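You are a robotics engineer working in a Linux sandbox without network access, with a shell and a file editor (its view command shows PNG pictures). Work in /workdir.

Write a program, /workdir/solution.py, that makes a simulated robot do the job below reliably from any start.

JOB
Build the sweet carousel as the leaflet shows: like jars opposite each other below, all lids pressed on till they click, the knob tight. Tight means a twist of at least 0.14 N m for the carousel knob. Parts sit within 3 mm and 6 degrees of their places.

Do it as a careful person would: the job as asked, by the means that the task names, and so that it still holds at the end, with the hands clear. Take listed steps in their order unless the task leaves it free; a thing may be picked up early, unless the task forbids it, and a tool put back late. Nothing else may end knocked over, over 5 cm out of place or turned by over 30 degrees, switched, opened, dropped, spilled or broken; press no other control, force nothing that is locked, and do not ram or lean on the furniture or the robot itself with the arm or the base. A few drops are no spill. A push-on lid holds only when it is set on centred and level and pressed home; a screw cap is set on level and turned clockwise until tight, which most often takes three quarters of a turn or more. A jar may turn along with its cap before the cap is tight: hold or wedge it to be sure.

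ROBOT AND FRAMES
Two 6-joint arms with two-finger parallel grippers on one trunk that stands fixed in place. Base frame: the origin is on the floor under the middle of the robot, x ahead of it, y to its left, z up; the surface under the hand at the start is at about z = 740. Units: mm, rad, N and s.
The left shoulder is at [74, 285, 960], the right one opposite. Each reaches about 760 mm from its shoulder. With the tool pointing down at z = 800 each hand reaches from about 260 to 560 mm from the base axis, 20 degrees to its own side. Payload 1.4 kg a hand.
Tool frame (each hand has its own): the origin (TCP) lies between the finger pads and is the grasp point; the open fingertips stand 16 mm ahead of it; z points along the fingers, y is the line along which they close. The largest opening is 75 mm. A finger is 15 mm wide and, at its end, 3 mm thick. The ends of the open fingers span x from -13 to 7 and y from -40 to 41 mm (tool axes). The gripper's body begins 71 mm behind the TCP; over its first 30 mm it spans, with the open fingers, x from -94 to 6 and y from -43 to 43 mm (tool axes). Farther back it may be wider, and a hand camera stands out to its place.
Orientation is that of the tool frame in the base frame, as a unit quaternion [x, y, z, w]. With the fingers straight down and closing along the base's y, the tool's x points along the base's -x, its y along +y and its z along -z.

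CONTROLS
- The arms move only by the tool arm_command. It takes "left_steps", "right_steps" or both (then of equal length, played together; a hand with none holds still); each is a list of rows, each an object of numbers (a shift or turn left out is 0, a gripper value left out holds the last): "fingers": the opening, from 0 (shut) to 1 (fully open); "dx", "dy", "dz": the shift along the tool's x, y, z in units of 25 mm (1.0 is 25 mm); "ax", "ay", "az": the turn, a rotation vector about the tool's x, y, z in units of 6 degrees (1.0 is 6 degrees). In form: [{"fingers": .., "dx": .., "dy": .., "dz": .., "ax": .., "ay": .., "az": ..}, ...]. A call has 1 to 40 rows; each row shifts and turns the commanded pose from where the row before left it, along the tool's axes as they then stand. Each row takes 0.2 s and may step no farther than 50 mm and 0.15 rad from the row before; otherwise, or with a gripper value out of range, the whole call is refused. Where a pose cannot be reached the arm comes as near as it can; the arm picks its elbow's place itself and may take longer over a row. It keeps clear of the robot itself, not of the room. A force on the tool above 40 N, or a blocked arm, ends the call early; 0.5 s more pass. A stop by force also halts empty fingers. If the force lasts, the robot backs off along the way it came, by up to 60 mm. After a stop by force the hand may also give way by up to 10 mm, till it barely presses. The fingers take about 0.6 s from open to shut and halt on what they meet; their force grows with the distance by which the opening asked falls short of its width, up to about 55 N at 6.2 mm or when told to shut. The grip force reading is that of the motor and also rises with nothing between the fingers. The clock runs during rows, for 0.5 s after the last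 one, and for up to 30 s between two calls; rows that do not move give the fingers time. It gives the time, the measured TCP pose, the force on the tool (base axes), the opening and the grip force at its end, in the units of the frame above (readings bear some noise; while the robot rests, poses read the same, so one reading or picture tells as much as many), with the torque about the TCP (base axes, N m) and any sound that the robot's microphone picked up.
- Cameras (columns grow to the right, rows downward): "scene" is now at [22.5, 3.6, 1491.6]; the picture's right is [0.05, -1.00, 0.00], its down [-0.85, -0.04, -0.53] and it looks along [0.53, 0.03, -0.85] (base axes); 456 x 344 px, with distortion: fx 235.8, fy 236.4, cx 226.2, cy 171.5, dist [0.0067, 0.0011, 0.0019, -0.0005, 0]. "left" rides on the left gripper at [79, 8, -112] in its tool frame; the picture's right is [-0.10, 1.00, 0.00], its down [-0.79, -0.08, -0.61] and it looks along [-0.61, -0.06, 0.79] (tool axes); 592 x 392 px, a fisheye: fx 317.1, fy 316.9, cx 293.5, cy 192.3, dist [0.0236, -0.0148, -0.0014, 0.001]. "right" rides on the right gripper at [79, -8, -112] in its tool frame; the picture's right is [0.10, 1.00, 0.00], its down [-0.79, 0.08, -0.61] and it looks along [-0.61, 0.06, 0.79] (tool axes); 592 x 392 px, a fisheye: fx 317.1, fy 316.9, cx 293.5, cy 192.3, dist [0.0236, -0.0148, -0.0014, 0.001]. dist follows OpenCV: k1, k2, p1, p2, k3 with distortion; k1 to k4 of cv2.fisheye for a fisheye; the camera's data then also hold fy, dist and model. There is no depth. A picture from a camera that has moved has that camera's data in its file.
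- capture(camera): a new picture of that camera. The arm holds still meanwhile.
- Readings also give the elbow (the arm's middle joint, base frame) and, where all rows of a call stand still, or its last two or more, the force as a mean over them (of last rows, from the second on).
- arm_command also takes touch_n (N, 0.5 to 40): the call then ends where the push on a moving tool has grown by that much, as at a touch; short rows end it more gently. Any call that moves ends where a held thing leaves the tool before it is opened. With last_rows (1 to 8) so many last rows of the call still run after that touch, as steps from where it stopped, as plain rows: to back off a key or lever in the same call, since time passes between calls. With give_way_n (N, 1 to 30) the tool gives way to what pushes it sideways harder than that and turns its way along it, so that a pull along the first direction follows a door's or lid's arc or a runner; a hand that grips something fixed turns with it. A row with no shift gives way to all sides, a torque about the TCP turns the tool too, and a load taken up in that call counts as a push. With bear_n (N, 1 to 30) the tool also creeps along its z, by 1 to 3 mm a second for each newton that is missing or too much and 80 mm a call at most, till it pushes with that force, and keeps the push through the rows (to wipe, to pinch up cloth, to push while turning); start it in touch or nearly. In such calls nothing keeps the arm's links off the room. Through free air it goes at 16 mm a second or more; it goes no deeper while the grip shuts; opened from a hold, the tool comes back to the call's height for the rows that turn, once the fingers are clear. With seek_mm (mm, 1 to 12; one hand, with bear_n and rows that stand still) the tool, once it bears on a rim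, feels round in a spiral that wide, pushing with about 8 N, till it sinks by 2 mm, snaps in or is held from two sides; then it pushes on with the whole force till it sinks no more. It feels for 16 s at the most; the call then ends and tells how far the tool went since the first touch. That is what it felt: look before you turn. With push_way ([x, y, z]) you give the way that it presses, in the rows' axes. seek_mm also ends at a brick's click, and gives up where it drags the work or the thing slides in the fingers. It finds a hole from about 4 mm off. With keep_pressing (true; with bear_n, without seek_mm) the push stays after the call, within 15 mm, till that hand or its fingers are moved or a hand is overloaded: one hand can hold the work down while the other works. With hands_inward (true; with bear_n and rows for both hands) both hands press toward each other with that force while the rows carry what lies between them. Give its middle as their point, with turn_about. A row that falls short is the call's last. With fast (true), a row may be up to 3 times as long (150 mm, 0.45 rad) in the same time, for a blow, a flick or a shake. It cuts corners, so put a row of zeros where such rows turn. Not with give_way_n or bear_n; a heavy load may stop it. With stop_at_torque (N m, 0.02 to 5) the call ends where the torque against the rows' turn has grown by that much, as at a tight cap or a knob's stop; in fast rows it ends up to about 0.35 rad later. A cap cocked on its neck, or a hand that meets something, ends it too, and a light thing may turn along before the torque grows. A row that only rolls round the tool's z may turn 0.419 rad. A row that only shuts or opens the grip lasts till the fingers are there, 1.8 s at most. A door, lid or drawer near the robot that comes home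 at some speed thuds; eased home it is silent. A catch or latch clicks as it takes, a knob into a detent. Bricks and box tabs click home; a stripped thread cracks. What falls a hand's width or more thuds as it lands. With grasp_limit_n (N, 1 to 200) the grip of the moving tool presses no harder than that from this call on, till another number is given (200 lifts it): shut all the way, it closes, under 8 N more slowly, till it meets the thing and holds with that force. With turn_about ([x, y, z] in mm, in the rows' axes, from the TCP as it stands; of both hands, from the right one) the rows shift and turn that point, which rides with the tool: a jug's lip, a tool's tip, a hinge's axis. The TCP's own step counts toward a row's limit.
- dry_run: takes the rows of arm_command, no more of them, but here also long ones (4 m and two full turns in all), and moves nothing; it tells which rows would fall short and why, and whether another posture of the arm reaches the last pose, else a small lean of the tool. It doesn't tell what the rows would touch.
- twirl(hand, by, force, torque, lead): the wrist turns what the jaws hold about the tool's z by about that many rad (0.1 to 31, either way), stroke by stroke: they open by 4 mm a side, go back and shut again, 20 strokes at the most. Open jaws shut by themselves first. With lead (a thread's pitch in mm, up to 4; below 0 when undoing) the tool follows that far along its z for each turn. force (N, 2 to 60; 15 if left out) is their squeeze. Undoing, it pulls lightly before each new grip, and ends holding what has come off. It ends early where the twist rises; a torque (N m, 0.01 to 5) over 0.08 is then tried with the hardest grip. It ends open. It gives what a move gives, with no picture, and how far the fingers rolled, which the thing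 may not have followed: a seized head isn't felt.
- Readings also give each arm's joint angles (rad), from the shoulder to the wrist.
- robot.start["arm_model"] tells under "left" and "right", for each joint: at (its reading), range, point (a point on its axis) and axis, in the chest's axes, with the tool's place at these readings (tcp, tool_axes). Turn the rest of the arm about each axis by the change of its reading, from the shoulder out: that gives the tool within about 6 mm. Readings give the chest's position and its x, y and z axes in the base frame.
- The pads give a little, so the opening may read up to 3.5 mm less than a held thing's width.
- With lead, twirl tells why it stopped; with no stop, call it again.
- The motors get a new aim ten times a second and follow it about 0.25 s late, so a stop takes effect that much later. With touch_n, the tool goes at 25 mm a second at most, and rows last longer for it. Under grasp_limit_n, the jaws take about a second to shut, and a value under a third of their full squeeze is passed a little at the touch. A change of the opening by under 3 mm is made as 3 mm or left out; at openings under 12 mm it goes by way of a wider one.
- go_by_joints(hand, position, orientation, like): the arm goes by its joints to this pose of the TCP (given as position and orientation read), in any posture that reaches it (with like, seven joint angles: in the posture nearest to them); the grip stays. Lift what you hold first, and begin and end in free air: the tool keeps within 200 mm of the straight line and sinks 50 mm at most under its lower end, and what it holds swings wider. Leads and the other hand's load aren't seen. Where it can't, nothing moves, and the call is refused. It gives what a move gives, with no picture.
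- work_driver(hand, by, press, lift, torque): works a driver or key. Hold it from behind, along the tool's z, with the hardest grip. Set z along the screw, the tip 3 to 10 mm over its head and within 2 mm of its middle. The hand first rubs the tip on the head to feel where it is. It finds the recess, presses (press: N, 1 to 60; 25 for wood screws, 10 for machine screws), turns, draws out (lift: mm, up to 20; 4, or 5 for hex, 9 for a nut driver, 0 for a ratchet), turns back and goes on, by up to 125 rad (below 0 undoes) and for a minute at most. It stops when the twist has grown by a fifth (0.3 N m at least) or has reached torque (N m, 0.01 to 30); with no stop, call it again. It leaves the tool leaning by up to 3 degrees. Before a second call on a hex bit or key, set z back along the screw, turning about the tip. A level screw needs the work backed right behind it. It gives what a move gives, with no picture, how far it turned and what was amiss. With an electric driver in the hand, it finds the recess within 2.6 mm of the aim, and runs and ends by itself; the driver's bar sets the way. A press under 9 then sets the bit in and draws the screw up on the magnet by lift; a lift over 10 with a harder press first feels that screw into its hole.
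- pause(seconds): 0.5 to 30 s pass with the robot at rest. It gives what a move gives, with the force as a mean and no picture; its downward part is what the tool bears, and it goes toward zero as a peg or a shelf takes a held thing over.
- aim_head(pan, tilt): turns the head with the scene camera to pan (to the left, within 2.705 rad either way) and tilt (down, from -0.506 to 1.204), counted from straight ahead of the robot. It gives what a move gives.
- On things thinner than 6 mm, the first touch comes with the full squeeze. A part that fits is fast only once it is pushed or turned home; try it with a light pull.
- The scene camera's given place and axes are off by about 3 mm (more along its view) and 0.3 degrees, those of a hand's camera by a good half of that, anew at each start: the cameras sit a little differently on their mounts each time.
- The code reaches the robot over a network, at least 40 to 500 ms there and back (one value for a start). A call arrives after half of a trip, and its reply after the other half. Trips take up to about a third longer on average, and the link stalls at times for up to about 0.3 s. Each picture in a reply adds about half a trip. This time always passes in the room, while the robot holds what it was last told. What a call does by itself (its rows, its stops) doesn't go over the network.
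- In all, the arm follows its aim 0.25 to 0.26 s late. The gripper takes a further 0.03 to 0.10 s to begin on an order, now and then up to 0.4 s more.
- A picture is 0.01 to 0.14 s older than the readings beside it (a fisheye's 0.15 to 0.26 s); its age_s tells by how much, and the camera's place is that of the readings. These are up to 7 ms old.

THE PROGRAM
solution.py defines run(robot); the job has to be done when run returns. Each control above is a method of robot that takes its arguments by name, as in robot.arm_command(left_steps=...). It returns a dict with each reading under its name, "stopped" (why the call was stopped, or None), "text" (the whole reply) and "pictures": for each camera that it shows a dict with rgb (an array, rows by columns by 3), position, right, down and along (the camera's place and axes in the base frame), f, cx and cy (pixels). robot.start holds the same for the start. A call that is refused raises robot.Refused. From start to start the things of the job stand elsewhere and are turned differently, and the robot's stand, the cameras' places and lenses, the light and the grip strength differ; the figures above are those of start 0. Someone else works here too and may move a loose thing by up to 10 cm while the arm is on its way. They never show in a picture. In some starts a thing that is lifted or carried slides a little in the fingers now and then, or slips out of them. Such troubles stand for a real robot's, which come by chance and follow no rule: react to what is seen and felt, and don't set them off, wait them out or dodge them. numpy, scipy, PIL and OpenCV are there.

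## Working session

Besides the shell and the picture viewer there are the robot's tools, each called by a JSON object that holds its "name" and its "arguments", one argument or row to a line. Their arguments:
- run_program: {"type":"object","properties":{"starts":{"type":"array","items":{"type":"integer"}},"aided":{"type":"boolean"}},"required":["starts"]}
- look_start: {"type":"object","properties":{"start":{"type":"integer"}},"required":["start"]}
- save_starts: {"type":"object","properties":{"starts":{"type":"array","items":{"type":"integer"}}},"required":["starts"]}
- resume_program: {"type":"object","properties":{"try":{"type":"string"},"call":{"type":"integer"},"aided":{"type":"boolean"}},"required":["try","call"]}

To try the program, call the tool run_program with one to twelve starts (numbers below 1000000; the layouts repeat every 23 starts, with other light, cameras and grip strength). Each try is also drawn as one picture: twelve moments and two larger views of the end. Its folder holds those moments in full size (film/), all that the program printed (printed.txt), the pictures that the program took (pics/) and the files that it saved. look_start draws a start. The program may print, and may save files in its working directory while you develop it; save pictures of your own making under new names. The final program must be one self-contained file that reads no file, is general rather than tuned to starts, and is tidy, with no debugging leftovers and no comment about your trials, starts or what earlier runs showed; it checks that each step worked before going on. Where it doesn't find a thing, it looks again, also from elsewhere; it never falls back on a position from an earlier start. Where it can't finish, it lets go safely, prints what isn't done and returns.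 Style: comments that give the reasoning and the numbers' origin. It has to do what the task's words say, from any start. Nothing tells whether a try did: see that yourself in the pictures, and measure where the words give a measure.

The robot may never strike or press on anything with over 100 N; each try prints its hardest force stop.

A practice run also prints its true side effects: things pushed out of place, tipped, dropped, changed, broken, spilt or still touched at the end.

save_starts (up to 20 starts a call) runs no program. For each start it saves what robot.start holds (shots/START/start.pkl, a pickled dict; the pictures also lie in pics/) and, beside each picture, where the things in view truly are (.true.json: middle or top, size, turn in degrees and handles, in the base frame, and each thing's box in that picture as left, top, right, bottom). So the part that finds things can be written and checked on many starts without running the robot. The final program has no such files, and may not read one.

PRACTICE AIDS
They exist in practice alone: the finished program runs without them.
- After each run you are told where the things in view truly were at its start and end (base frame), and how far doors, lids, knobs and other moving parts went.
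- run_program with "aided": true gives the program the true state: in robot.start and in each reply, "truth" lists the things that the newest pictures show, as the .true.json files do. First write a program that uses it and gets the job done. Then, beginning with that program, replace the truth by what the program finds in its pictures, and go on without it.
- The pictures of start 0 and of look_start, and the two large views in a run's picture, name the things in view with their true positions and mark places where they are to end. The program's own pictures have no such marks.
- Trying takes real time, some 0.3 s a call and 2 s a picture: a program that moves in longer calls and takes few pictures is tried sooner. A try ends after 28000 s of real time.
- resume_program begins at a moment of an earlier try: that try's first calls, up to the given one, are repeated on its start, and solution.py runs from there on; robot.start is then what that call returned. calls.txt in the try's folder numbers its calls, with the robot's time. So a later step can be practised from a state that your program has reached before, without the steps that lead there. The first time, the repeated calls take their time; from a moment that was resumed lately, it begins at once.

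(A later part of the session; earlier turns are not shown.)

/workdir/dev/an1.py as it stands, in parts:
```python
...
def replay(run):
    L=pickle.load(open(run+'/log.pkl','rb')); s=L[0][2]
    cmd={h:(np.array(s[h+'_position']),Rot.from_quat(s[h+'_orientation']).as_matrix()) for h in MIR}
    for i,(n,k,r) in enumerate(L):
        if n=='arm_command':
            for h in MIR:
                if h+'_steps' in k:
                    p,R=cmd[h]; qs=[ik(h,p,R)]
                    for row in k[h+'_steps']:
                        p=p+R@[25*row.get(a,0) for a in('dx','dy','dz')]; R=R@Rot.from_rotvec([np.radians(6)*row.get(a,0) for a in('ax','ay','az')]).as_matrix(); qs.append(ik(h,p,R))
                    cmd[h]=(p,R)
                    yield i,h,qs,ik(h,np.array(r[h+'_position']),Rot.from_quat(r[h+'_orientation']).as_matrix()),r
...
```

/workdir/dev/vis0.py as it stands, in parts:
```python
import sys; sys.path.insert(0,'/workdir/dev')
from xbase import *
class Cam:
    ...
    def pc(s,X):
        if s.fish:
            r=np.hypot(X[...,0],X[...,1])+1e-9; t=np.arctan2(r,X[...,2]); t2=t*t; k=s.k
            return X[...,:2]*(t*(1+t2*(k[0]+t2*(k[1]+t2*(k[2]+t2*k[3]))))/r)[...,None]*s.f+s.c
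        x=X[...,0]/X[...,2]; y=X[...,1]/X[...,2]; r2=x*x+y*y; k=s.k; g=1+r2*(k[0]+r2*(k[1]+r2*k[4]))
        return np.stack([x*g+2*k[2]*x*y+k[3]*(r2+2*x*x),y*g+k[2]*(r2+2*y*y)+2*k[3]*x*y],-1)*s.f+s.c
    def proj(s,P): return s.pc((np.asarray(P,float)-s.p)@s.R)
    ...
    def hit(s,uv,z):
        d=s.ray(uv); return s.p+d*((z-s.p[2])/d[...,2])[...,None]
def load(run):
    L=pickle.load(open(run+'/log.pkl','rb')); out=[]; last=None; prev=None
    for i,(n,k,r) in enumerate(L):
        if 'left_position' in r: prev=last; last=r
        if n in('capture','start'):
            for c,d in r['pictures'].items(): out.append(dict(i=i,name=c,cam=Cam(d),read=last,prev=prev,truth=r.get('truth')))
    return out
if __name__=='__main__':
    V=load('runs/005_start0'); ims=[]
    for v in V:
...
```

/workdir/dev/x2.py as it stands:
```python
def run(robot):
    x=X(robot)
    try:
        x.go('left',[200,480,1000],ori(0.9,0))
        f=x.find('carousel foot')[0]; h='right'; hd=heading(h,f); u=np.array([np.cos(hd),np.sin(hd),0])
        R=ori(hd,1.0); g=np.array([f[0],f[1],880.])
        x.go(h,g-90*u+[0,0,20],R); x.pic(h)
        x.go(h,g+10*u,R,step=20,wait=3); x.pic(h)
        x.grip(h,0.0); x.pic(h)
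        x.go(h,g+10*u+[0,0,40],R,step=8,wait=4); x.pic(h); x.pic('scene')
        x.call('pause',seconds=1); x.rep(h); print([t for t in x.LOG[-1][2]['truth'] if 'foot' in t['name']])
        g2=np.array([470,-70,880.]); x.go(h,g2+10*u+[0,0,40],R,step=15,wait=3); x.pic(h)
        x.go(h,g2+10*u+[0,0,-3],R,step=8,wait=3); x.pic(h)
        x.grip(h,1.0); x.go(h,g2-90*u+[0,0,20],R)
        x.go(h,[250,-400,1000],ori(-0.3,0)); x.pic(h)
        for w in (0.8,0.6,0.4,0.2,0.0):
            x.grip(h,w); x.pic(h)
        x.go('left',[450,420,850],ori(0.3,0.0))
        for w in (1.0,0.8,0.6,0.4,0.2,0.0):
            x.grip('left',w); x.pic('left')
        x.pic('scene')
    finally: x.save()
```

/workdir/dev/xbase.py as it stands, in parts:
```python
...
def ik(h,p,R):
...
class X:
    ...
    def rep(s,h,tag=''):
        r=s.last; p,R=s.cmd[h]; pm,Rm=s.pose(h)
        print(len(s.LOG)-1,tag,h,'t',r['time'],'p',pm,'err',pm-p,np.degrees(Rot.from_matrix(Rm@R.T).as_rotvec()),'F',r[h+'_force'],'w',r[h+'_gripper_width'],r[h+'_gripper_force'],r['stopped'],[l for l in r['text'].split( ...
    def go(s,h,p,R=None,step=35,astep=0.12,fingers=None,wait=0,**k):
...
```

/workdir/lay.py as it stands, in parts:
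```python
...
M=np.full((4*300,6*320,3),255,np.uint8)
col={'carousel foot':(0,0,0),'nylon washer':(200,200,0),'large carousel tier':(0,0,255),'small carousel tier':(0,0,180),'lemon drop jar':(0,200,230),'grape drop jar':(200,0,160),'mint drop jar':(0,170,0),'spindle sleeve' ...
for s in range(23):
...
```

View /workdir/v/a.png

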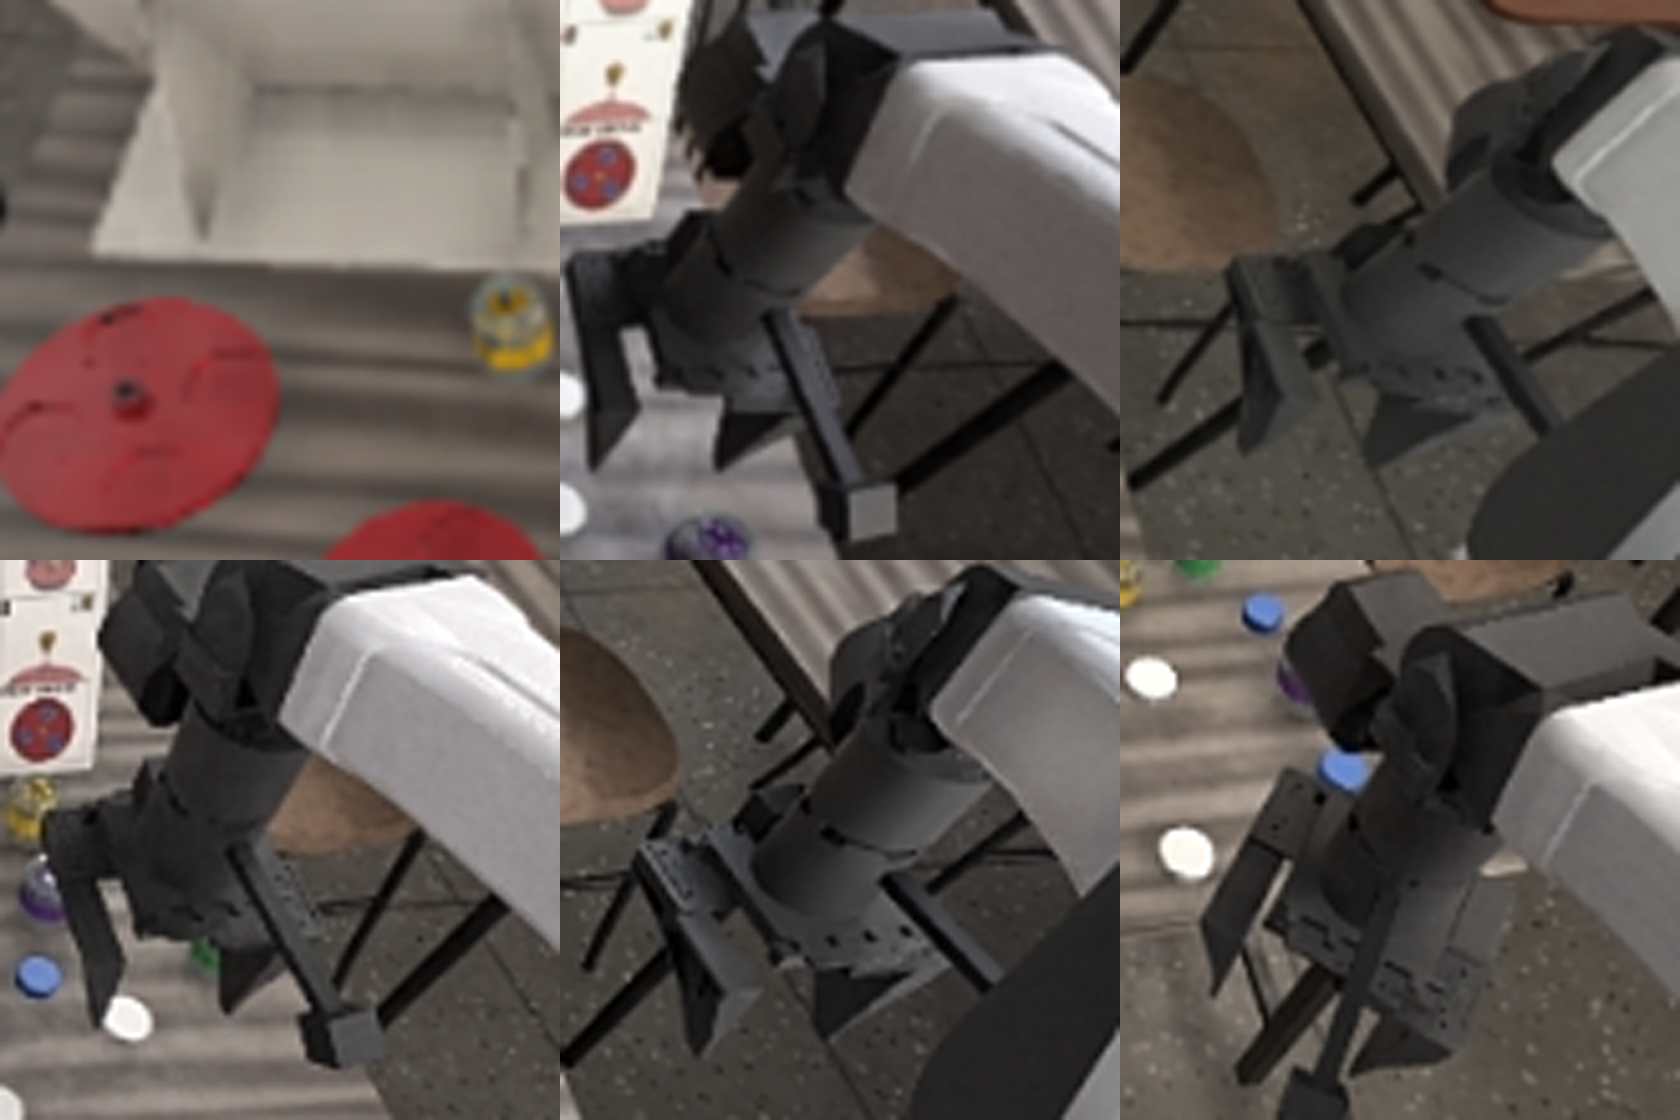

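```bash
cd /workdir; cat > dev/ba.py <<'E'
# offline: joint fit of camera poses, part places and part dimensions
import sys; sys.path.insert(0,'/workdir/dev')
from vis0 import *
import scipy.sparse as sp, scipy.sparse.linalg as spl
CH={'light':(1/3,1/3,1/3),'dark':(-1/3,-1/3,-1/3),'red':(1,-1,0),'blue':(-1,0,1),'yellow':(.5,.5,-1),'green':(-.5,1,-.5),'purple':(0,-1,1),'brass':(1,0,-1),'redl':(1,0,0)}
CN=list(CH)
S={'wl':dict(r=22,h=15,rc=21.5,hc=14.7),'bl':dict(r=19,h=14),'wa':dict(r=15.8,h=8,rh=5.8,rc=15.5),
   'lt':dict(r=98,h=12,rhub=13,rh=5.6,R=64,rp=28,hp=12,top=30),'st':dict(r=82,h=12,rhub=13,rh=5.6,R=52,rp=24,hp=12,top=60),
   'sl':dict(r=10.8,h=75,rh=5.8),'kn':dict(r=14,z0=14,z1=26,rs=8.5),'lj':dict(r=27,z0=18,z1=37),'mj':dict(r=23,z0=14,z1=30),'ft':dict(r=75,h=4)}
KIND={'carousel foot':('ft','dark'),'nylon washer':('wa','light'),'large carousel tier':('lt','red'),'small carousel tier':('st','red'),'lemon drop jar':('lj','yellow'),'grape drop jar':('lj','purple'),'mint drop jar':('mj','green'),'spindle sleeve':('sl','light'),'large jar lid':('wl','light'),'bl':('bl','blue'),'kn':('kn','brass')}
Z=np.array([0,0,1.])
def outline(k,ch,s,e,spin=0):
    out=[]
    def ring(r,z,mode,ch,n=36,c=(0,0)):
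        a=(np.arange(n)+.5)*2*np.pi/n; u=np.c_[np.cos(a),np.sin(a),0*a]; P=u*r+[c[0],c[1],z]; v=e-P; v/=np.linalg.norm(v,axis=1)[:,None]
        f=(v*u).sum(1); up=v[:,2]
        if mode=='top': ok=(f<-.05)&(up>0)|(f>.05)&(up<0); O=u+Z
        elif mode=='bot': ok=(f>.12)&(up>0)|(f<-.05)&(up<0); O=u-Z
        elif mode=='crease': ok=(f>.2)&(up>.15); O=u
        elif mode=='all': ok=up>.2; O=u
        elif mode=='hole': ok=up>.25; O=-u
        elif mode=='lo': ok=f>.2; O=0*u-Z
        elif mode=='hi': ok=f>.2; O=0*u+Z
        out.append((P,np.c_[-u[:,1],u[:,0],0*a],O,ok,np.full(n,CN.index(ch))))
    def wall(r,z0,z1,ch,n=3):
        d=np.hypot(e[0],e[1]); b=np.arctan2(e[1],e[0]); g=np.arccos(min(r/d,1))
        for a in(b+g,b-g):
            u=np.array([np.cos(a),np.sin(a),0]); P=u*r+np.outer(z0+(np.arange(n)+1)/(n+1)*(z1-z0),Z)
            out.append((P,np.tile(Z,(n,1)),np.tile(u,(n,1)),np.full(n,d>2*r),np.full(n,CN.index(ch))))
    if k=='wl': ring(s['r'],s['h'],'top',ch); ring(s['rc'],s['hc'],'crease',ch)
    if k=='bl': ring(s['r'],s['h'],'top',ch); ring(s['r'],0,'bot',ch); wall(s['r'],0,s['h'],ch,2)
    if k=='wa': ring(s['r'],s['h'],'top',ch); ring(s['rc'],s['h'],'crease',ch); ring(s['rh'],s['h'],'hole',ch,16)
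    if k=='sl': ring(s['r'],s['h'],'all',ch,24); ring(s['rh'],s['h'],'hole',ch,16)
    if k=='kn': ring(s['r'],s['z1'],'top',ch); ring(s['r'],s['z0'],'bot',ch); wall(s['r'],s['z0'],s['z1'],ch,2)
    if k in('lj','mj'): ring(s['r'],s['z0'],'lo',ch); ring(s['r'],s['z1'],'hi',ch); wall(s['r'],s['z0'],s['z1'],ch,3)
    if k=='ft': ring(s['r'],s['h'],'top',ch,72); ring(s['r'],0,'bot',ch,72)
    if k in('lt','st'):
        ring(s['r'],s['h'],'top',ch,90); ring(s['r'],0,'bot',ch,90); ring(s['rh'],s['top'],'hole','redl',12)
        n=4 if k=='lt' else 3
        for i in range(n): a=spin+i*2*np.pi/n; ring(s['rp'],s['hp'],'hole','redl',24,(s['R']*np.cos(a),s['R']*np.sin(a)))
    return [np.concatenate(x) for x in zip(*out)]
def gripmask(v):
    c=v['cam']; m=np.zeros(c.img.shape[:2],np.uint8); h=v['name']
    if h=='scene': return m
    p=np.array(v['read'][h+'_position']); R=Rot.from_quat(v['read'][h+'_orientation']).as_matrix(); w=v['read'][h+'_gripper_width']/2
    for sg in(1,-1):
        P=np.array([(7,0,16),(7,3,16),(-4,0,16),(7,23,-55),(7,23,-70),(7,0,-70),(-70,0,-62),(-70,23,-62)],float); P[:,1]=sg*(P[:,1]+w)
        cv2.fillConvexPoly(m,cv2.convexHull(c.proj(p+P@R.T).astype(np.int32)),1)
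    P=np.array([(6,-50,-62),(6,50,-62),(6,50,-130),(6,-50,-130)],float); cv2.fillConvexPoly(m,cv2.convexHull(c.proj(p+P@R.T).astype(np.int32)),1)
    return cv2.dilate(m,np.ones((15,15),np.uint8))
def geom(v,o,s=None,dp=np.zeros(6),do=np.zeros(3)):
    c=v['cam']; p=v['p']+dp[:3]; R=Rot.from_rotvec(dp[3:]).as_matrix()@v['R']; b=np.array([o['x'][0]+do[0],o['x'][1]+do[1],740.])
    P,T,O,ok,ch=outline(o['k'],o['ch'],s or S[o['k']],p-b,o['x'][2]+do[2])
    X=(P+b-p)@R; return c.pc(X),X,T@R,O@R,ok,ch
def normals(v,o):
    c=v['cam']; uv,X,T,O,ok,ch=geom(v,o); t=c.pc(X+.1*T)-uv; t/=np.linalg.norm(t,axis=1)[:,None]+1e-12; n=np.c_[t[:,1],-t[:,0]]
    n*=np.sign(((c.pc(X+.1*O)-uv)*n).sum(1))[:,None]
    H,W=v['mask'].shape; ok=ok&(X[:,2]>20)&(uv[:,0]>4)&(uv[:,0]<W-5)&(uv[:,1]>4)&(uv[:,1]<H-5)
    i=np.clip(uv,0,[W-1,H-1]).astype(int); ok&=v['mask'][i[:,1],i[:,0]]==0
    return uv,n,ok,ch
CHM=np.array([CH[k] for k in CN],np.float32)
def prof(v,uv,n,ch,rad):
    t=np.arange(-rad-1,rad+1.01,.5); tn=np.c_[-n[:,1],n[:,0]]; pr=0
    for a in(-1,0,1):
        q=(uv[:,None]+t[None,:,None]*n[:,None]+a*tn[:,None]).astype(np.float32)
        pr=pr+cv2.remap(v['cam'].img,q[...,0],q[...,1],cv2.INTER_CUBIC,borderMode=cv2.BORDER_REPLICATE)
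    pr=(pr*CHM[ch][:,None]).sum(2)/3; g=pr[:,:-4]-pr[:,4:]+pr[:,1:-3]-pr[:,3:-1]; t=t[2:-2]
    i=np.argmax(g*np.exp(-.5*(t/rad)**2),1); i=np.clip(i,1,len(t)-2); r=np.arange(len(i))
    for _ in range(2): i=np.clip(i+(g[r,i+1]>g[r,i])-(g[r,i-1]>g[r,i])*1,1,len(t)-2)
    a,b,c=g[r,i-1],g[r,i],g[r,i+1]; den=np.minimum(a-2*b+c,-1e-3)
    return t[i]+.5*np.clip(.5*(a-c)/den,-1,1),np.where((b>=a)&(b>=c),b,0)
def coarse(v,o,rad):
    uv,n,ok,ch=normals(v,o)
    if ok.sum()<10: return None
    img=cv2.GaussianBlur(v['cam'].img,(0,0),1.5); sc=0
    gx=cv2.Sobel(img,cv2.CV_32F,1,0)/8; gy=cv2.Sobel(img,cv2.CV_32F,0,1)/8
    gx=cv2.copyMakeBorder(gx,rad,rad,rad,rad,0); gy=cv2.copyMakeBorder(gy,rad,rad,rad,rad,0)
    for (u,w),m,c in zip(np.round(uv[ok]).astype(int),n[ok],ch[ok]):
        g=-(gx[w:w+2*rad+1,u:u+2*rad+1]@CHM[c]*m[0]+gy[w:w+2*rad+1,u:u+2*rad+1]@CHM[c]*m[1]); sc=sc+np.tanh(g/12)
    j=np.unravel_index(sc.argmax(),sc.shape); return np.array([j[1],j[0]])-rad,sc.max()/ok.sum(),uv[ok].mean(0)
def init_pose(v,objs):
    from scipy.optimize import least_squares
    for rad in(34,10):
        ob=[]
        for o in objs:
            if o['k'] in('sl','kn') or o.get('new'): continue
            r=coarse(v,o,rad)
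            if r and r[1]>.3:
                uv,X,T,O,ok,ch=geom(v,o); ok=normals(v,o)[2]; P=X[ok].mean(0)@v['R'].T+v['p']; ob.append((P,v['cam'].pc(X[ok].mean(0))+r[0]))
        if len(ob)<2: return False
        P=np.array([a for a,b in ob]); U=np.array([b for a,b in ob])
        f=lambda d:np.r_[(v['cam'].pc((P-v['p']-d[:3])@(Rot.from_rotvec(d[3:]/300).as_matrix()@v['R']))-U).ravel(),d/15]
        d=np.zeros(6)
        for fs in(10,4,2): d=least_squares(f,d,loss='cauchy',f_scale=fs).x
        v['p']=v['p']+d[:3]; v['R']=Rot.from_rotvec(d[3:]/300).as_matrix()@v['R']
    return True
def solve(V,OBJ,rad,free):
    idx={};n=0
    for i,v in enumerate(V): idx['v',i]=n;n+=6
    for i,o in enumerate(OBJ): idx['o',i]=n;n+=3
    for k in free: idx[k]=n;n+=1
    H=np.zeros((n,n));g=np.zeros(n); st={}
    for i,v in enumerate(V):
        v['M']=[]
        for j in v['objs']:
            o=OBJ[j]; uv,nm,ok,ch=normals(v,o)
            if ok.sum()<8: continue
            r,a=prof(v,uv[ok],nm[ok],ch[ok],rad); w=np.clip(a/np.maximum(np.median(a),25),0,1)**2*(a>10)/(1+(r/(rad/4))**2)**2/.5**2
            cols=[];J=[]
            def add(c,u,eps): cols.append(c);J.append(((u[0]-uv)*nm).sum(1)[ok]/eps)
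            for q in range(6): e=np.zeros(6);e[q]=eps=.05 if q<3 else 2e-4; add(idx['v',i]+q,geom(v,o,dp=e),eps)
            for q in range(3): e=np.zeros(3);e[q]=eps=.05 if q<2 else 1e-3; add(idx['o',j]+q,geom(v,o,do=e),eps)
            for k in free:
                if k[0]==o['k']: s=dict(S[k[0]]); s[k[1]]+=.05; add(idx[k],geom(v,o,s),.05)
            J=np.array(J).T; H[np.ix_(cols,cols)]+=J.T@(J*w[:,None]); g[cols]+=J.T@(w*r); st.setdefault(o['k'],[]).append(r[a>10]); v['M'].append((uv[ok],nm[ok],r,w))
        k=idx['v',i]; v['H']=H[k:k+6,k:k+6].copy(); H[range(k,k+6),range(k,k+6)]+=[1e-2]*3+[1e2]*3
    for j,o in enumerate(OBJ):
        k=idx['o',j]; H[k+2,k+2]+=10
        for q in(0,1):
            w=1e-3 if o.get('new') else 1/.3**2; H[k+q,k+q]+=w; g[k+q]+=w*(o['x0'][q]-o['x'][q])
    for k in free: H[idx[k],idx[k]]+=1
    d=np.linalg.solve(H,g)
    for i,v in enumerate(V): k=idx['v',i]; v['p']=v['p']+d[k:k+3]; v['R']=Rot.from_rotvec(d[k+3:k+6]).as_matrix()@v['R']
    for j,o in enumerate(OBJ): k=idx['o',j]; o['x']=o['x']+d[k:k+3]
    for k in free: S[k[0]][k[1]]+=d[idx[k]]
    return {k:round(float(np.median(abs(np.concatenate(r)))),2) for k,r in st.items()}
def draw(v,OBJ,sc=1.0):
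    im=cv2.resize(v['cam'].d['rgb'][...,::-1],None,fx=sc,fy=sc,interpolation=cv2.INTER_CUBIC)
    for j in v['objs']:
        uv,n,ok,ch=normals(v,OBJ[j])
        for u in uv[ok]: cv2.circle(im,tuple(np.round(((u+.5)*sc-.5)*16).astype(int)),12,(255,255,0),-1,cv2.LINE_AA,4)
    return im
def setup(V,extra):
    OBJ=[];keys={}
    for v in V:
        v['p']=v['cam'].p.copy(); v['R']=v['cam'].R.copy(); v['mask']=gripmask(v); v['objs']=[]
        for t in v['truth']+extra:
            key=(t['name'],tuple(t['centre']))
            if key not in keys:
                k,ch=KIND[t['name']]; keys[key]=len(OBJ); x=np.array([*t['centre'][:2],np.radians(t.get('yaw',0))],float); OBJ.append(dict(k=k,ch=ch,x=x,x0=x.copy(),new=k in('bl','kn')))
            v['objs'].append(keys[key])
    return OBJ
if __name__=='__main__':
    V=[v for v in load('runs/005_start0') if v['name']!='scene']
    sc=[v for v in load('runs/005_start0') if v['name']=='scene'][1]['cam']
    ex=[dict(name='bl',centre=list(sc.hit(np.array(u)/[592/456,392/344],754))) for u in [(294,220),(355.5,247),(409.5,216)]]+[dict(name='kn',centre=list(sc.hit(np.array((362,268.5))/[592/456,392/344],760)))]
    print(ex); OBJ=setup(V,ex)
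    V=[v for v in V if init_pose(v,[OBJ[j] for j in v['objs']])]
    for j,o in enumerate(OBJ):
        if o['k'] in('lt','st'):
            v=[v for v in V if v['i']==(49 if o['k']=='lt' else 55)][0]; best=[]
            for a in np.arange(0,2.1,.03): o['x'][2]=a; best.append((coarse(v,o,3)[1],a))
            print(o['k'],np.degrees(o['x0'][2]),np.degrees(max(best)[1])); o['x'][2]=max(best)[1]
    fixed={('wl','h'),('wa','h'),('sl','h'),('lt','top'),('st','top')}
    free=[(k,q) for k in S for q in S[k] if (k,q) not in fixed]
    for rad in(8,8,6,6,5,4,4,3,3,3,3): print(solve(V,OBJ,rad,free))
    for k in S: print(k,{q:round(float(x),2) for q,x in S[k].items()})
    for o in OBJ: print(o['k'],o['x'],o['x']-o['x0'])
    pickle.dump((V,OBJ,S),open('/tmp/ba0.pkl','wb'))
    ims=[draw(v,OBJ,1.5) for v in V if v['i'] in(8,14,28,51)]
    cv2.imwrite('v/a.png',np.vstack([np.hstack(ims[i:i+2]) for i in (0,2)]))
E
time python3 dev/ba.py
```

```text
[{'name': 'bl', 'centre': [np.float64(407.3804560588251), np.float64(-1.5133058786529827), np.float64(754.0)]}, {'name': 'bl', 'centre': [np.float64(319.5086544745712), np.float64(-158.24945108620432), np.float64(754.0)]}, {'name': 'bl', 'centre': [np.float64(421.19453872909895), np.float64(-316.9817476031427), np.float64(754.0)]}, {'name': 'kn', 'centre': [np.float64(254.71402323293933), np.float64(-165.73924091164116), np.float64(760.0)]}]
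lt -21.0 24.064227395494576
st -90.0 104.85127650894064
{'ft': 0.58, 'wa': 0.6, 'lt': 1.16, 'lj': 0.59, 'st': 0.95, 'mj': 0.67, 'sl': 1.24, 'wl': 0.89, 'bl': 2.53, 'kn': 2.33}
{'ft': 0.25, 'wa': 0.19, 'lt': 0.3, 'lj': 0.19, 'st': 0.22, 'mj': 0.18, 'sl': 0.55, 'wl': 0.23, 'bl': 0.38, 'kn': 1.55}
{'ft': 0.22, 'wa': 0.18, 'lt': 0.18, 'lj': 0.17, 'st': 0.17, 'mj': 0.16, 'sl': 0.43, 'wl': 0.17, 'bl': 0.19, 'kn': 1.12}
{'ft': 0.22, 'wa': 0.17, 'lt': 0.16, 'lj': 0.16, 'st': 0.17, 'mj': 0.16, 'sl': 0.32, 'wl': 0.16, 'bl': 0.18, 'kn': 0.98}
{'ft': 0.22, 'wa': 0.16, 'lt': 0.15, 'lj': 0.16, 'st': 0.16, 'mj': 0.16, 'sl': 0.25, 'wl': 0.16, 'bl': 0.18, 'kn': 0.7}
{'ft': 0.21, 'wa': 0.16, 'lt': 0.15, 'lj': 0.16, 'st': 0.16, 'mj': 0.16, 'sl': 0.23, 'wl': 0.15, 'bl': 0.18, 'kn': 0.5}
{'ft': 0.21, 'wa': 0.16, 'lt': 0.15, 'lj': 0.16, 'st': 0.15, 'mj': 0.15, 'sl': 0.24, 'wl': 0.15, 'bl': 0.18, 'kn': 0.48}
{'ft': 0.21, 'wa': 0.16, 'lt': 0.14, 'lj': 0.16, 'st': 0.15, 'mj': 0.15, 'sl': 0.23, 'wl': 0.15, 'bl': 0.18, 'kn': 0.45}
{'ft': 0.2, 'wa': 0.15, 'lt': 0.14, 'lj': 0.16, 'st': 0.15, 'mj': 0.15, 'sl': 0.24, 'wl': 0.15, 'bl': 0.18, 'kn': 0.46}
{'ft': 0.2, 'wa': 0.15, 'lt': 0.14, 'lj': 0.15, 'st': 0.15, 'mj': 0.15, 'sl': 0.24, 'wl': 0.14, 'bl': 0.18, 'kn': 0.45}
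{'ft': 0.2, 'wa': 0.15, 'lt': 0.14, 'lj': 0.15, 'st': 0.15, 'mj': 0.15, 'sl': 0.24, 'wl': 0.14, 'bl': 0.18, 'kn': 0.45}
wl {'r': 21.34, 'h': 15.0, 'rc': 21.89, 'hc': 13.77}
bl {'r': 18.57, 'h': 14.39}
wa {'r': 15.9, 'h': 8.0, 'rh': 5.42, 'rc': 16.14}
lt {'r': 97.56, 'h': 9.89, 'rhub': 13.0, 'rh': 5.0, 'R': 64.01, 'rp': 28.23, 'hp': 9.28, 'top': 30.0}
st {'r': 81.79, 'h': 9.98, 'rhub': 13.0, 'rh': 5.23, 'R': 53.06, 'rp': 24.21, 'hp': 9.44, 'top': 60.0}
sl {'r': 11.04, 'h': 75.0, 'rh': 5.3}
kn {'r': 13.34, 'z0': 17.53, 'z1': 29.04, 'rs': 8.5}
lj {'r': 26.97, 'z0': 21.68, 'z1': 40.71}
mj {'r': 23.03, 'z0': 17.42, 'z1': 32.68}
ft {'r': 73.95, 'h': 8.38}
ft [530.69  -7.09  -1.52] [ 0.69 -0.09  0.  ]
wa [339.85  20.9    1.08] [-0.15 -0.1   0.  ]
lt [510.02 402.42   0.42] [0.02 0.42 0.78]
lj [575.57 141.35  -1.2 ] [-0.43  0.35  0.  ]
lj [ 609.08 -131.43   -1.66] [ 0.08 -0.43  0.  ]
lj [ 499.43 -399.77   -1.57] [0.43 0.23 0.  ]
lj [ 558.85 -501.24    0.14] [-0.15 -0.24  0.  ]
st [363.09 173.13   1.83] [0.09 0.13 3.4 ]
mj [ 589.31 -388.8    -0.31] [0.31 0.2  0.  ]
mj [ 530.16 -186.49    1.66] [ 0.16 -0.49  0.  ]
mj [ 350.44 -338.11    0.31] [ 0.44 -0.11  0.  ]
sl [309.74 -90.75   2.18] [-0.26  0.25  0.  ]
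wl [ 396.72 -142.88   -3.12] [-0.28  0.12  0.  ]
wl [ 511.61 -279.9    -1.24] [-0.39  0.1   0.  ]
wl [ 425.11 -243.07    0.38] [ 0.11 -0.07  0.  ]
wl [ 353.54 -422.3     1.15] [-0.46 -0.3   0.  ]
bl [408.47  -6.16   0.  ] [ 1.09 -4.65  0.  ]
bl [ 318.9  -161.97    0.  ] [-0.61 -3.72  0.  ]
bl [ 424.01 -322.94    0.  ] [ 2.82 -5.96  0.  ]
kn [ 253.96 -166.63    0.  ] [-0.75 -0.89  0.  ]
mj [ 349.8  -330.72    0.52] [-0.2   0.28  0.  ]
lj [ 419.02 -395.25   -1.55] [ 0.02 -0.25  0.  ]Traceback (most recent call last):
  File "/workdir/dev/ba.py", line 161, in <module>
    cv2.imwrite('v/a.png',np.vstack([np.hstack(ims[i:i+2]) for i in (0,2)]))
                          ~~~~~~~~~^^^^^^^^^^^^^^^^^^^^^^^^^^^^^^^^^^^^^^^^
    return _nx.concatenate(arrs, 0, dtype=dtype, casting=casting)
           ~~~~~~~~~~~~~~~^^^^^^^^^^^^^^^^^^^^^^^^^^^^^^^^^^^^^^^
ValueError: all the input array dimensions except for the concatenation axis must match exactly, but along dimension 1, the array at index 0 has size 1776 and the array at index 1 has size 888

real	0m21.229s
user	0m20.378s
sys	0m0.645s
```

View /workdir/v/a.png

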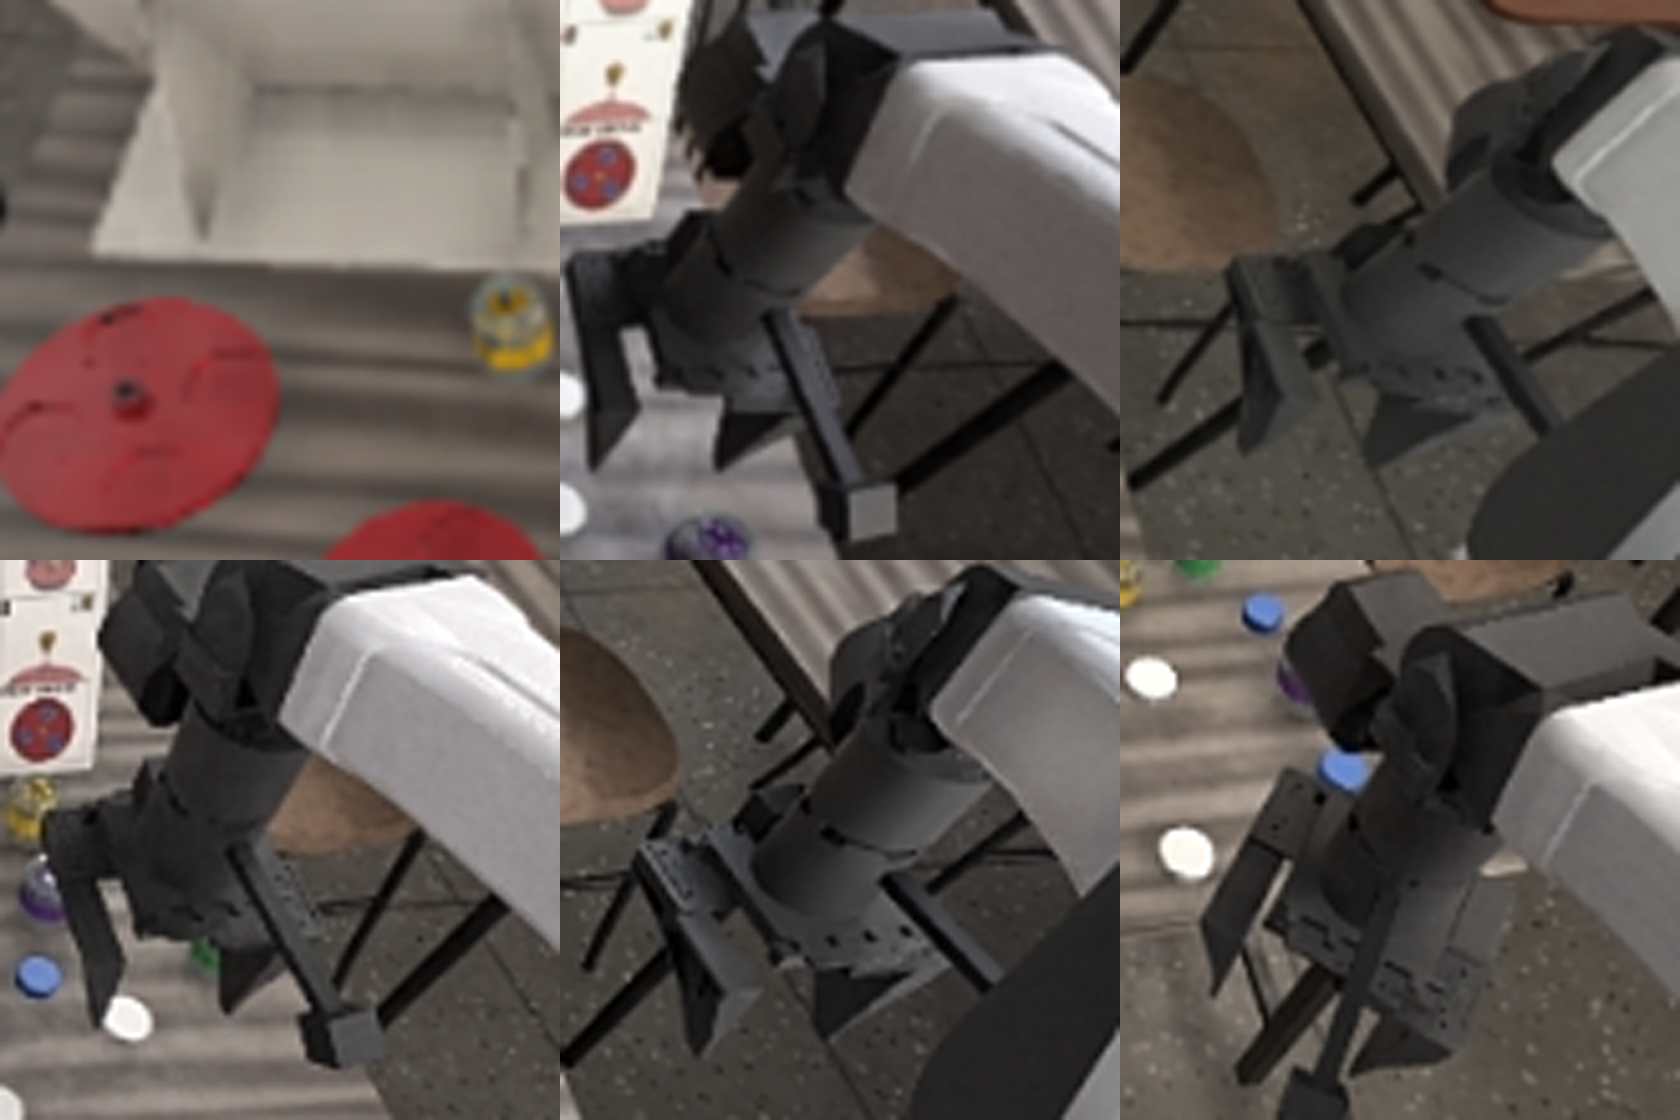

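```bash
cd /workdir; cat > dev/an2.py <<'E'
from ba import *
V,OBJ,S=pickle.load(open('/tmp/ba0.pkl','rb'))
np.set_printoptions(precision=1)
for v in sorted(V,key=lambda v:v['name']):
    h=v['name']; p=np.array(v['read'][h+'_position']); R=Rot.from_quat(v['read'][h+'_orientation']).as_matrix(); c=v['cam']
    D=v['R']@c.R.T; pt=v['p']+D@(p-c.p); Rt=D@R; q=ik(h,p,R); qt=ik(h,pt,Rt)
    C=np.linalg.inv(v['H']+1e-6*np.eye(6)); sd=np.sqrt(np.diag(C))
    if qt is None: continue
    print(v['i'],h[0],'q',(q*57.3).round(0),'dp',pt-p,'drot',np.degrees(Rot.from_matrix(D).as_rotvec()),'dq',(qt-q)*1000,'sd %.1f %.2f'%(sd[:3].max(),57*sd[3:].max()))
E
python3 dev/an2.py
```

```text
0 l q [47. 23. 76. 81. 90. 47.] dp [ 4.   7.4 -2.7] drot [4.3 0.2 1.2] dq [ -1.4  43.6 -49.1  62.7  48.3  21.1] sd 0.2 0.04
49 l q [-16.  29.  86.  65.  90.   1.] dp [-1.  -2.9  2.3] drot [0.5 3.3 1.4] dq [ 13.6  42.9 -64.7  74.4  23.6  37.9] sd 0.3 0.06
55 l q [23. 24. 94. 62. 90. -0.] dp [0.8 6.4 1.7] drot [3.3 1.8 1.3] dq [ -1.1  41.2 -56.   66.9  40.8  22.9] sd 0.2 0.03
57 l q [ 23.  28. 101.  50.  90.  -0.] dp [0.4 6.6 1.9] drot [3.4 1.9 1.2] dq [ -0.6  37.8 -55.9  71.4  41.2  21.1] sd 0.1 0.03
59 l q [ 22.   7. 136.  -3.  90.  -0.] dp [-1.1  5.9 -8.5] drot [2.1 2.8 1.9] dq [ -1.3  37.7 -35.5  56.6  31.3  15.3] sd 0.1 0.02
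61 l q [45. 40. 76. 63. 90. -0.] dp [ 4.7 11.1 -0.5] drot [4.3 0.5 1.3] dq [-10.3  44.5 -61.5  75.8  46.7  14.4] sd 0.3 0.06
63 l q [45. 47. 82. 51. 90.  0.] dp [ 4.2 11.7  0.2] drot [4.3 0.5 1.2] dq [ -9.9  38.4 -58.7  79.1  47.2  12.6] sd 0.2 0.05
65 l q [ 45.  28. 119.  -1.  90.   0.] dp [  3.3  13.1 -10.1] drot [3.7 1.6 2. ] dq [-14.6  34.8 -35.   65.4  33.5   3.9] sd 0.1 0.03
67 l q [33. 23. 97. 31. 90. -0.] dp [-1.1  7.9 -6.8] drot [3.3 2.1 1.8] dq [ -0.7  37.9 -43.9  68.8  37.7  15.1] sd 0.2 0.04
69 l q [32. 21. 82. 37. 90. -0.] dp [ -2.1   5.9 -10.4] drot [2.9 2.4 1.9] dq [  3.9  36.  -37.   64.   38.8  17.9] sd 0.7 0.06
71 l q [33. 33. 61. 45. 90. -0.] dp [  0.    7.5 -10.6] drot [2.8 2.5 2.1] dq [ -1.8  46.4 -60.8  77.2  36.3  15.7] sd 0.9 0.09
73 l q [33. 20. 91. 12. 90. -0.] dp [ -0.4   5.9 -14.8] drot [2.4 2.7 2.2] dq [  2.   30.5 -25.3  56.8  38.6  14.6] sd 1.4 0.12
75 l q [ 5.  2. 98. 80. 90. 39.] dp [-0.2  0.9  1.3] drot [2.3 2.6 1.1] dq [ 15.   41.7 -45.2  52.9  34.5  35.8] sd 0.4 0.06
0 r q [ 12.   8. 100.  72.  90.  12.] dp [ 1.2 -0.3 -3.1] drot [-0.1  2.4 -2.4] dq [-11.7  41.9 -28.   27.8  -7.9  29.6] sd 0.2 0.04
6 r q [-19.  20.  99.  61.  90.   0.] dp [ 3.5  5.7 -2.6] drot [ 1.7  2.  -2.5] dq [  5.   47.1 -45.8  40.8 -17.3  47.9] sd 0.3 0.06
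8 r q [-22.  30. 108.  40.  90.   0.] dp [ 4.7  8.1 -2.6] drot [ 1.9  2.  -2.2] dq [ 12.4  47.7 -56.8  53.6 -18.4  50. ] sd 0.3 0.08
10 r q [ -8.  23. 112.  46.  90.   0.] dp [ 2.5  3.6 -3. ] drot [ 1.1  2.4 -2.4] dq [ -0.9  51.1 -52.2  45.  -14.1  40.3] sd 0.3 0.06
12 r q [ -5.   2. 142.  -4.  90.   0.] dp [ 3.1  2.3 -9.5] drot [ 2.2  2.7 -1.5] dq [ -3.9  61.2 -46.5  35.4 -13.1  38.6] sd 0.2 0.04
14 r q [-13.  37.  85.  41.  90.  -0.] dp [ 2.2  6.3 -5.6] drot [ 2.   2.4 -1.8] dq [  5.5  54.2 -72.6  66.9 -13.6  42.8] sd 0.3 0.09
16 r q [-14.  16. 129. -10.  90.  -0.] dp [  4.7   5.9 -11. ] drot [ 2.9  2.3 -1.1] dq [  7.6  54.1 -54.5  51.5  -9.6  45.9] sd 0.3 0.08
18 r q [ 9. 40. 92. 47. 90.  0.] dp [ 1.3 -0.9 -2.7] drot [ 0.1  2.6 -2.4] dq [-10.5  48.8 -65.4  60.5  -8.5  31.5] sd 0.1 0.04
20 r q [  3.  26. 103.  51.  90.  62.] dp [ 3.4 -0.7 -4.2] drot [ 0.3  2.5 -2. ] dq [ -8.   50.8 -53.6  45.6  -8.1  27.5] sd 0.4 0.11
22 r q [ 16.  27. 103.  51.  90. -62.] dp [-3.  -3.6 -4. ] drot [-0.2  2.7 -2.5] dq [-14.8  38.7 -37.8  45.3 -10.7  28.2] sd 0.5 0.12
24 r q [ 22.  10. 112.  57.  90.  -1.] dp [ 0.9 -2.8 -3.3] drot [-0.7  2.5 -2.4] dq [-18.7  44.  -30.6  30.6  -5.7  22.2] sd 0.2 0.03
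26 r q [ 32.  12. 127.  41.  90.   0.] dp [ 1.3 -5.3 -3.4] drot [-1.1  2.3 -2.3] dq [-27.2  43.4 -29.4  30.8  -4.1  13.1] sd 0.2 0.04
28 r q [ 32. -14. 160.  -3.  90.  -0.] dp [  1.6  -4.2 -10.3] drot [-0.3  3.1 -1.3] dq [-34.8  71.2 -22.2  -0.  -25.8   3.9] sd 0.1 0.02
30 r q [ 30.  23. 107.  51.  89.  -0.] dp [ 1.  -4.2 -2.9] drot [-1.   2.3 -2.3] dq [-20.2  39.6 -35.   38.6  -5.9  19.8] sd 0.2 0.05
32 r q [ 40.  28. 100.  54.  90.  -0.] dp [ 2.  -6.9 -3.4] drot [-1.7  2.  -2.4] dq [-23.4  37.3 -32.2  40.5  -0.7  18.3] sd 0.2 0.04
34 r q [ 40.   4. 136.   2.  90.   0.] dp [  2.   -7.2 -10.7] drot [-1.   3.2 -1.5] dq [-30.   45.  -25.8  35.1 -19.9   8.8] sd 0.1 0.02
36 r q [48. 33. 90. 42. 89. -0.] dp [ 2.7 -9.8 -7.8] drot [-2.   2.4 -2.1] dq [-23.4  36.2 -29.4  46.3  -3.8  14.4] sd 0.3 0.06
38 r q [ 32.  23. 113.   7.  90.  -0.] dp [  0.8  -4.5 -10.6] drot [-0.6  3.3 -1.4] dq [-16.4  43.3 -42.1  52.8 -13.3  18.7] sd 0.1 0.03
40 r q [ 31.  24. 120. -15.  90.  -0.] dp [  2.5  -3.  -11.8] drot [-0.2  3.4 -0.9] dq [-16.6  42.  -47.3  58.6 -18.8  19.2] sd 0.1 0.04
42 r q [20. 33. 80. 51. 90. -0.] dp [-0.7 -1.1 -5.8] drot [-0.1  2.9 -1.9] dq [ -8.2  47.9 -56.9  57.5  -9.3  27.7] sd 0.2 0.04
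44 r q [ 1.  6. 94. 82. 91.  1.] dp [ 1.3  3.8 -3.1] drot [ 0.5  2.3 -2.2] dq [  0.3  40.1 -23.6  23.3 -11.7  38.2] sd 0.3 0.05
```

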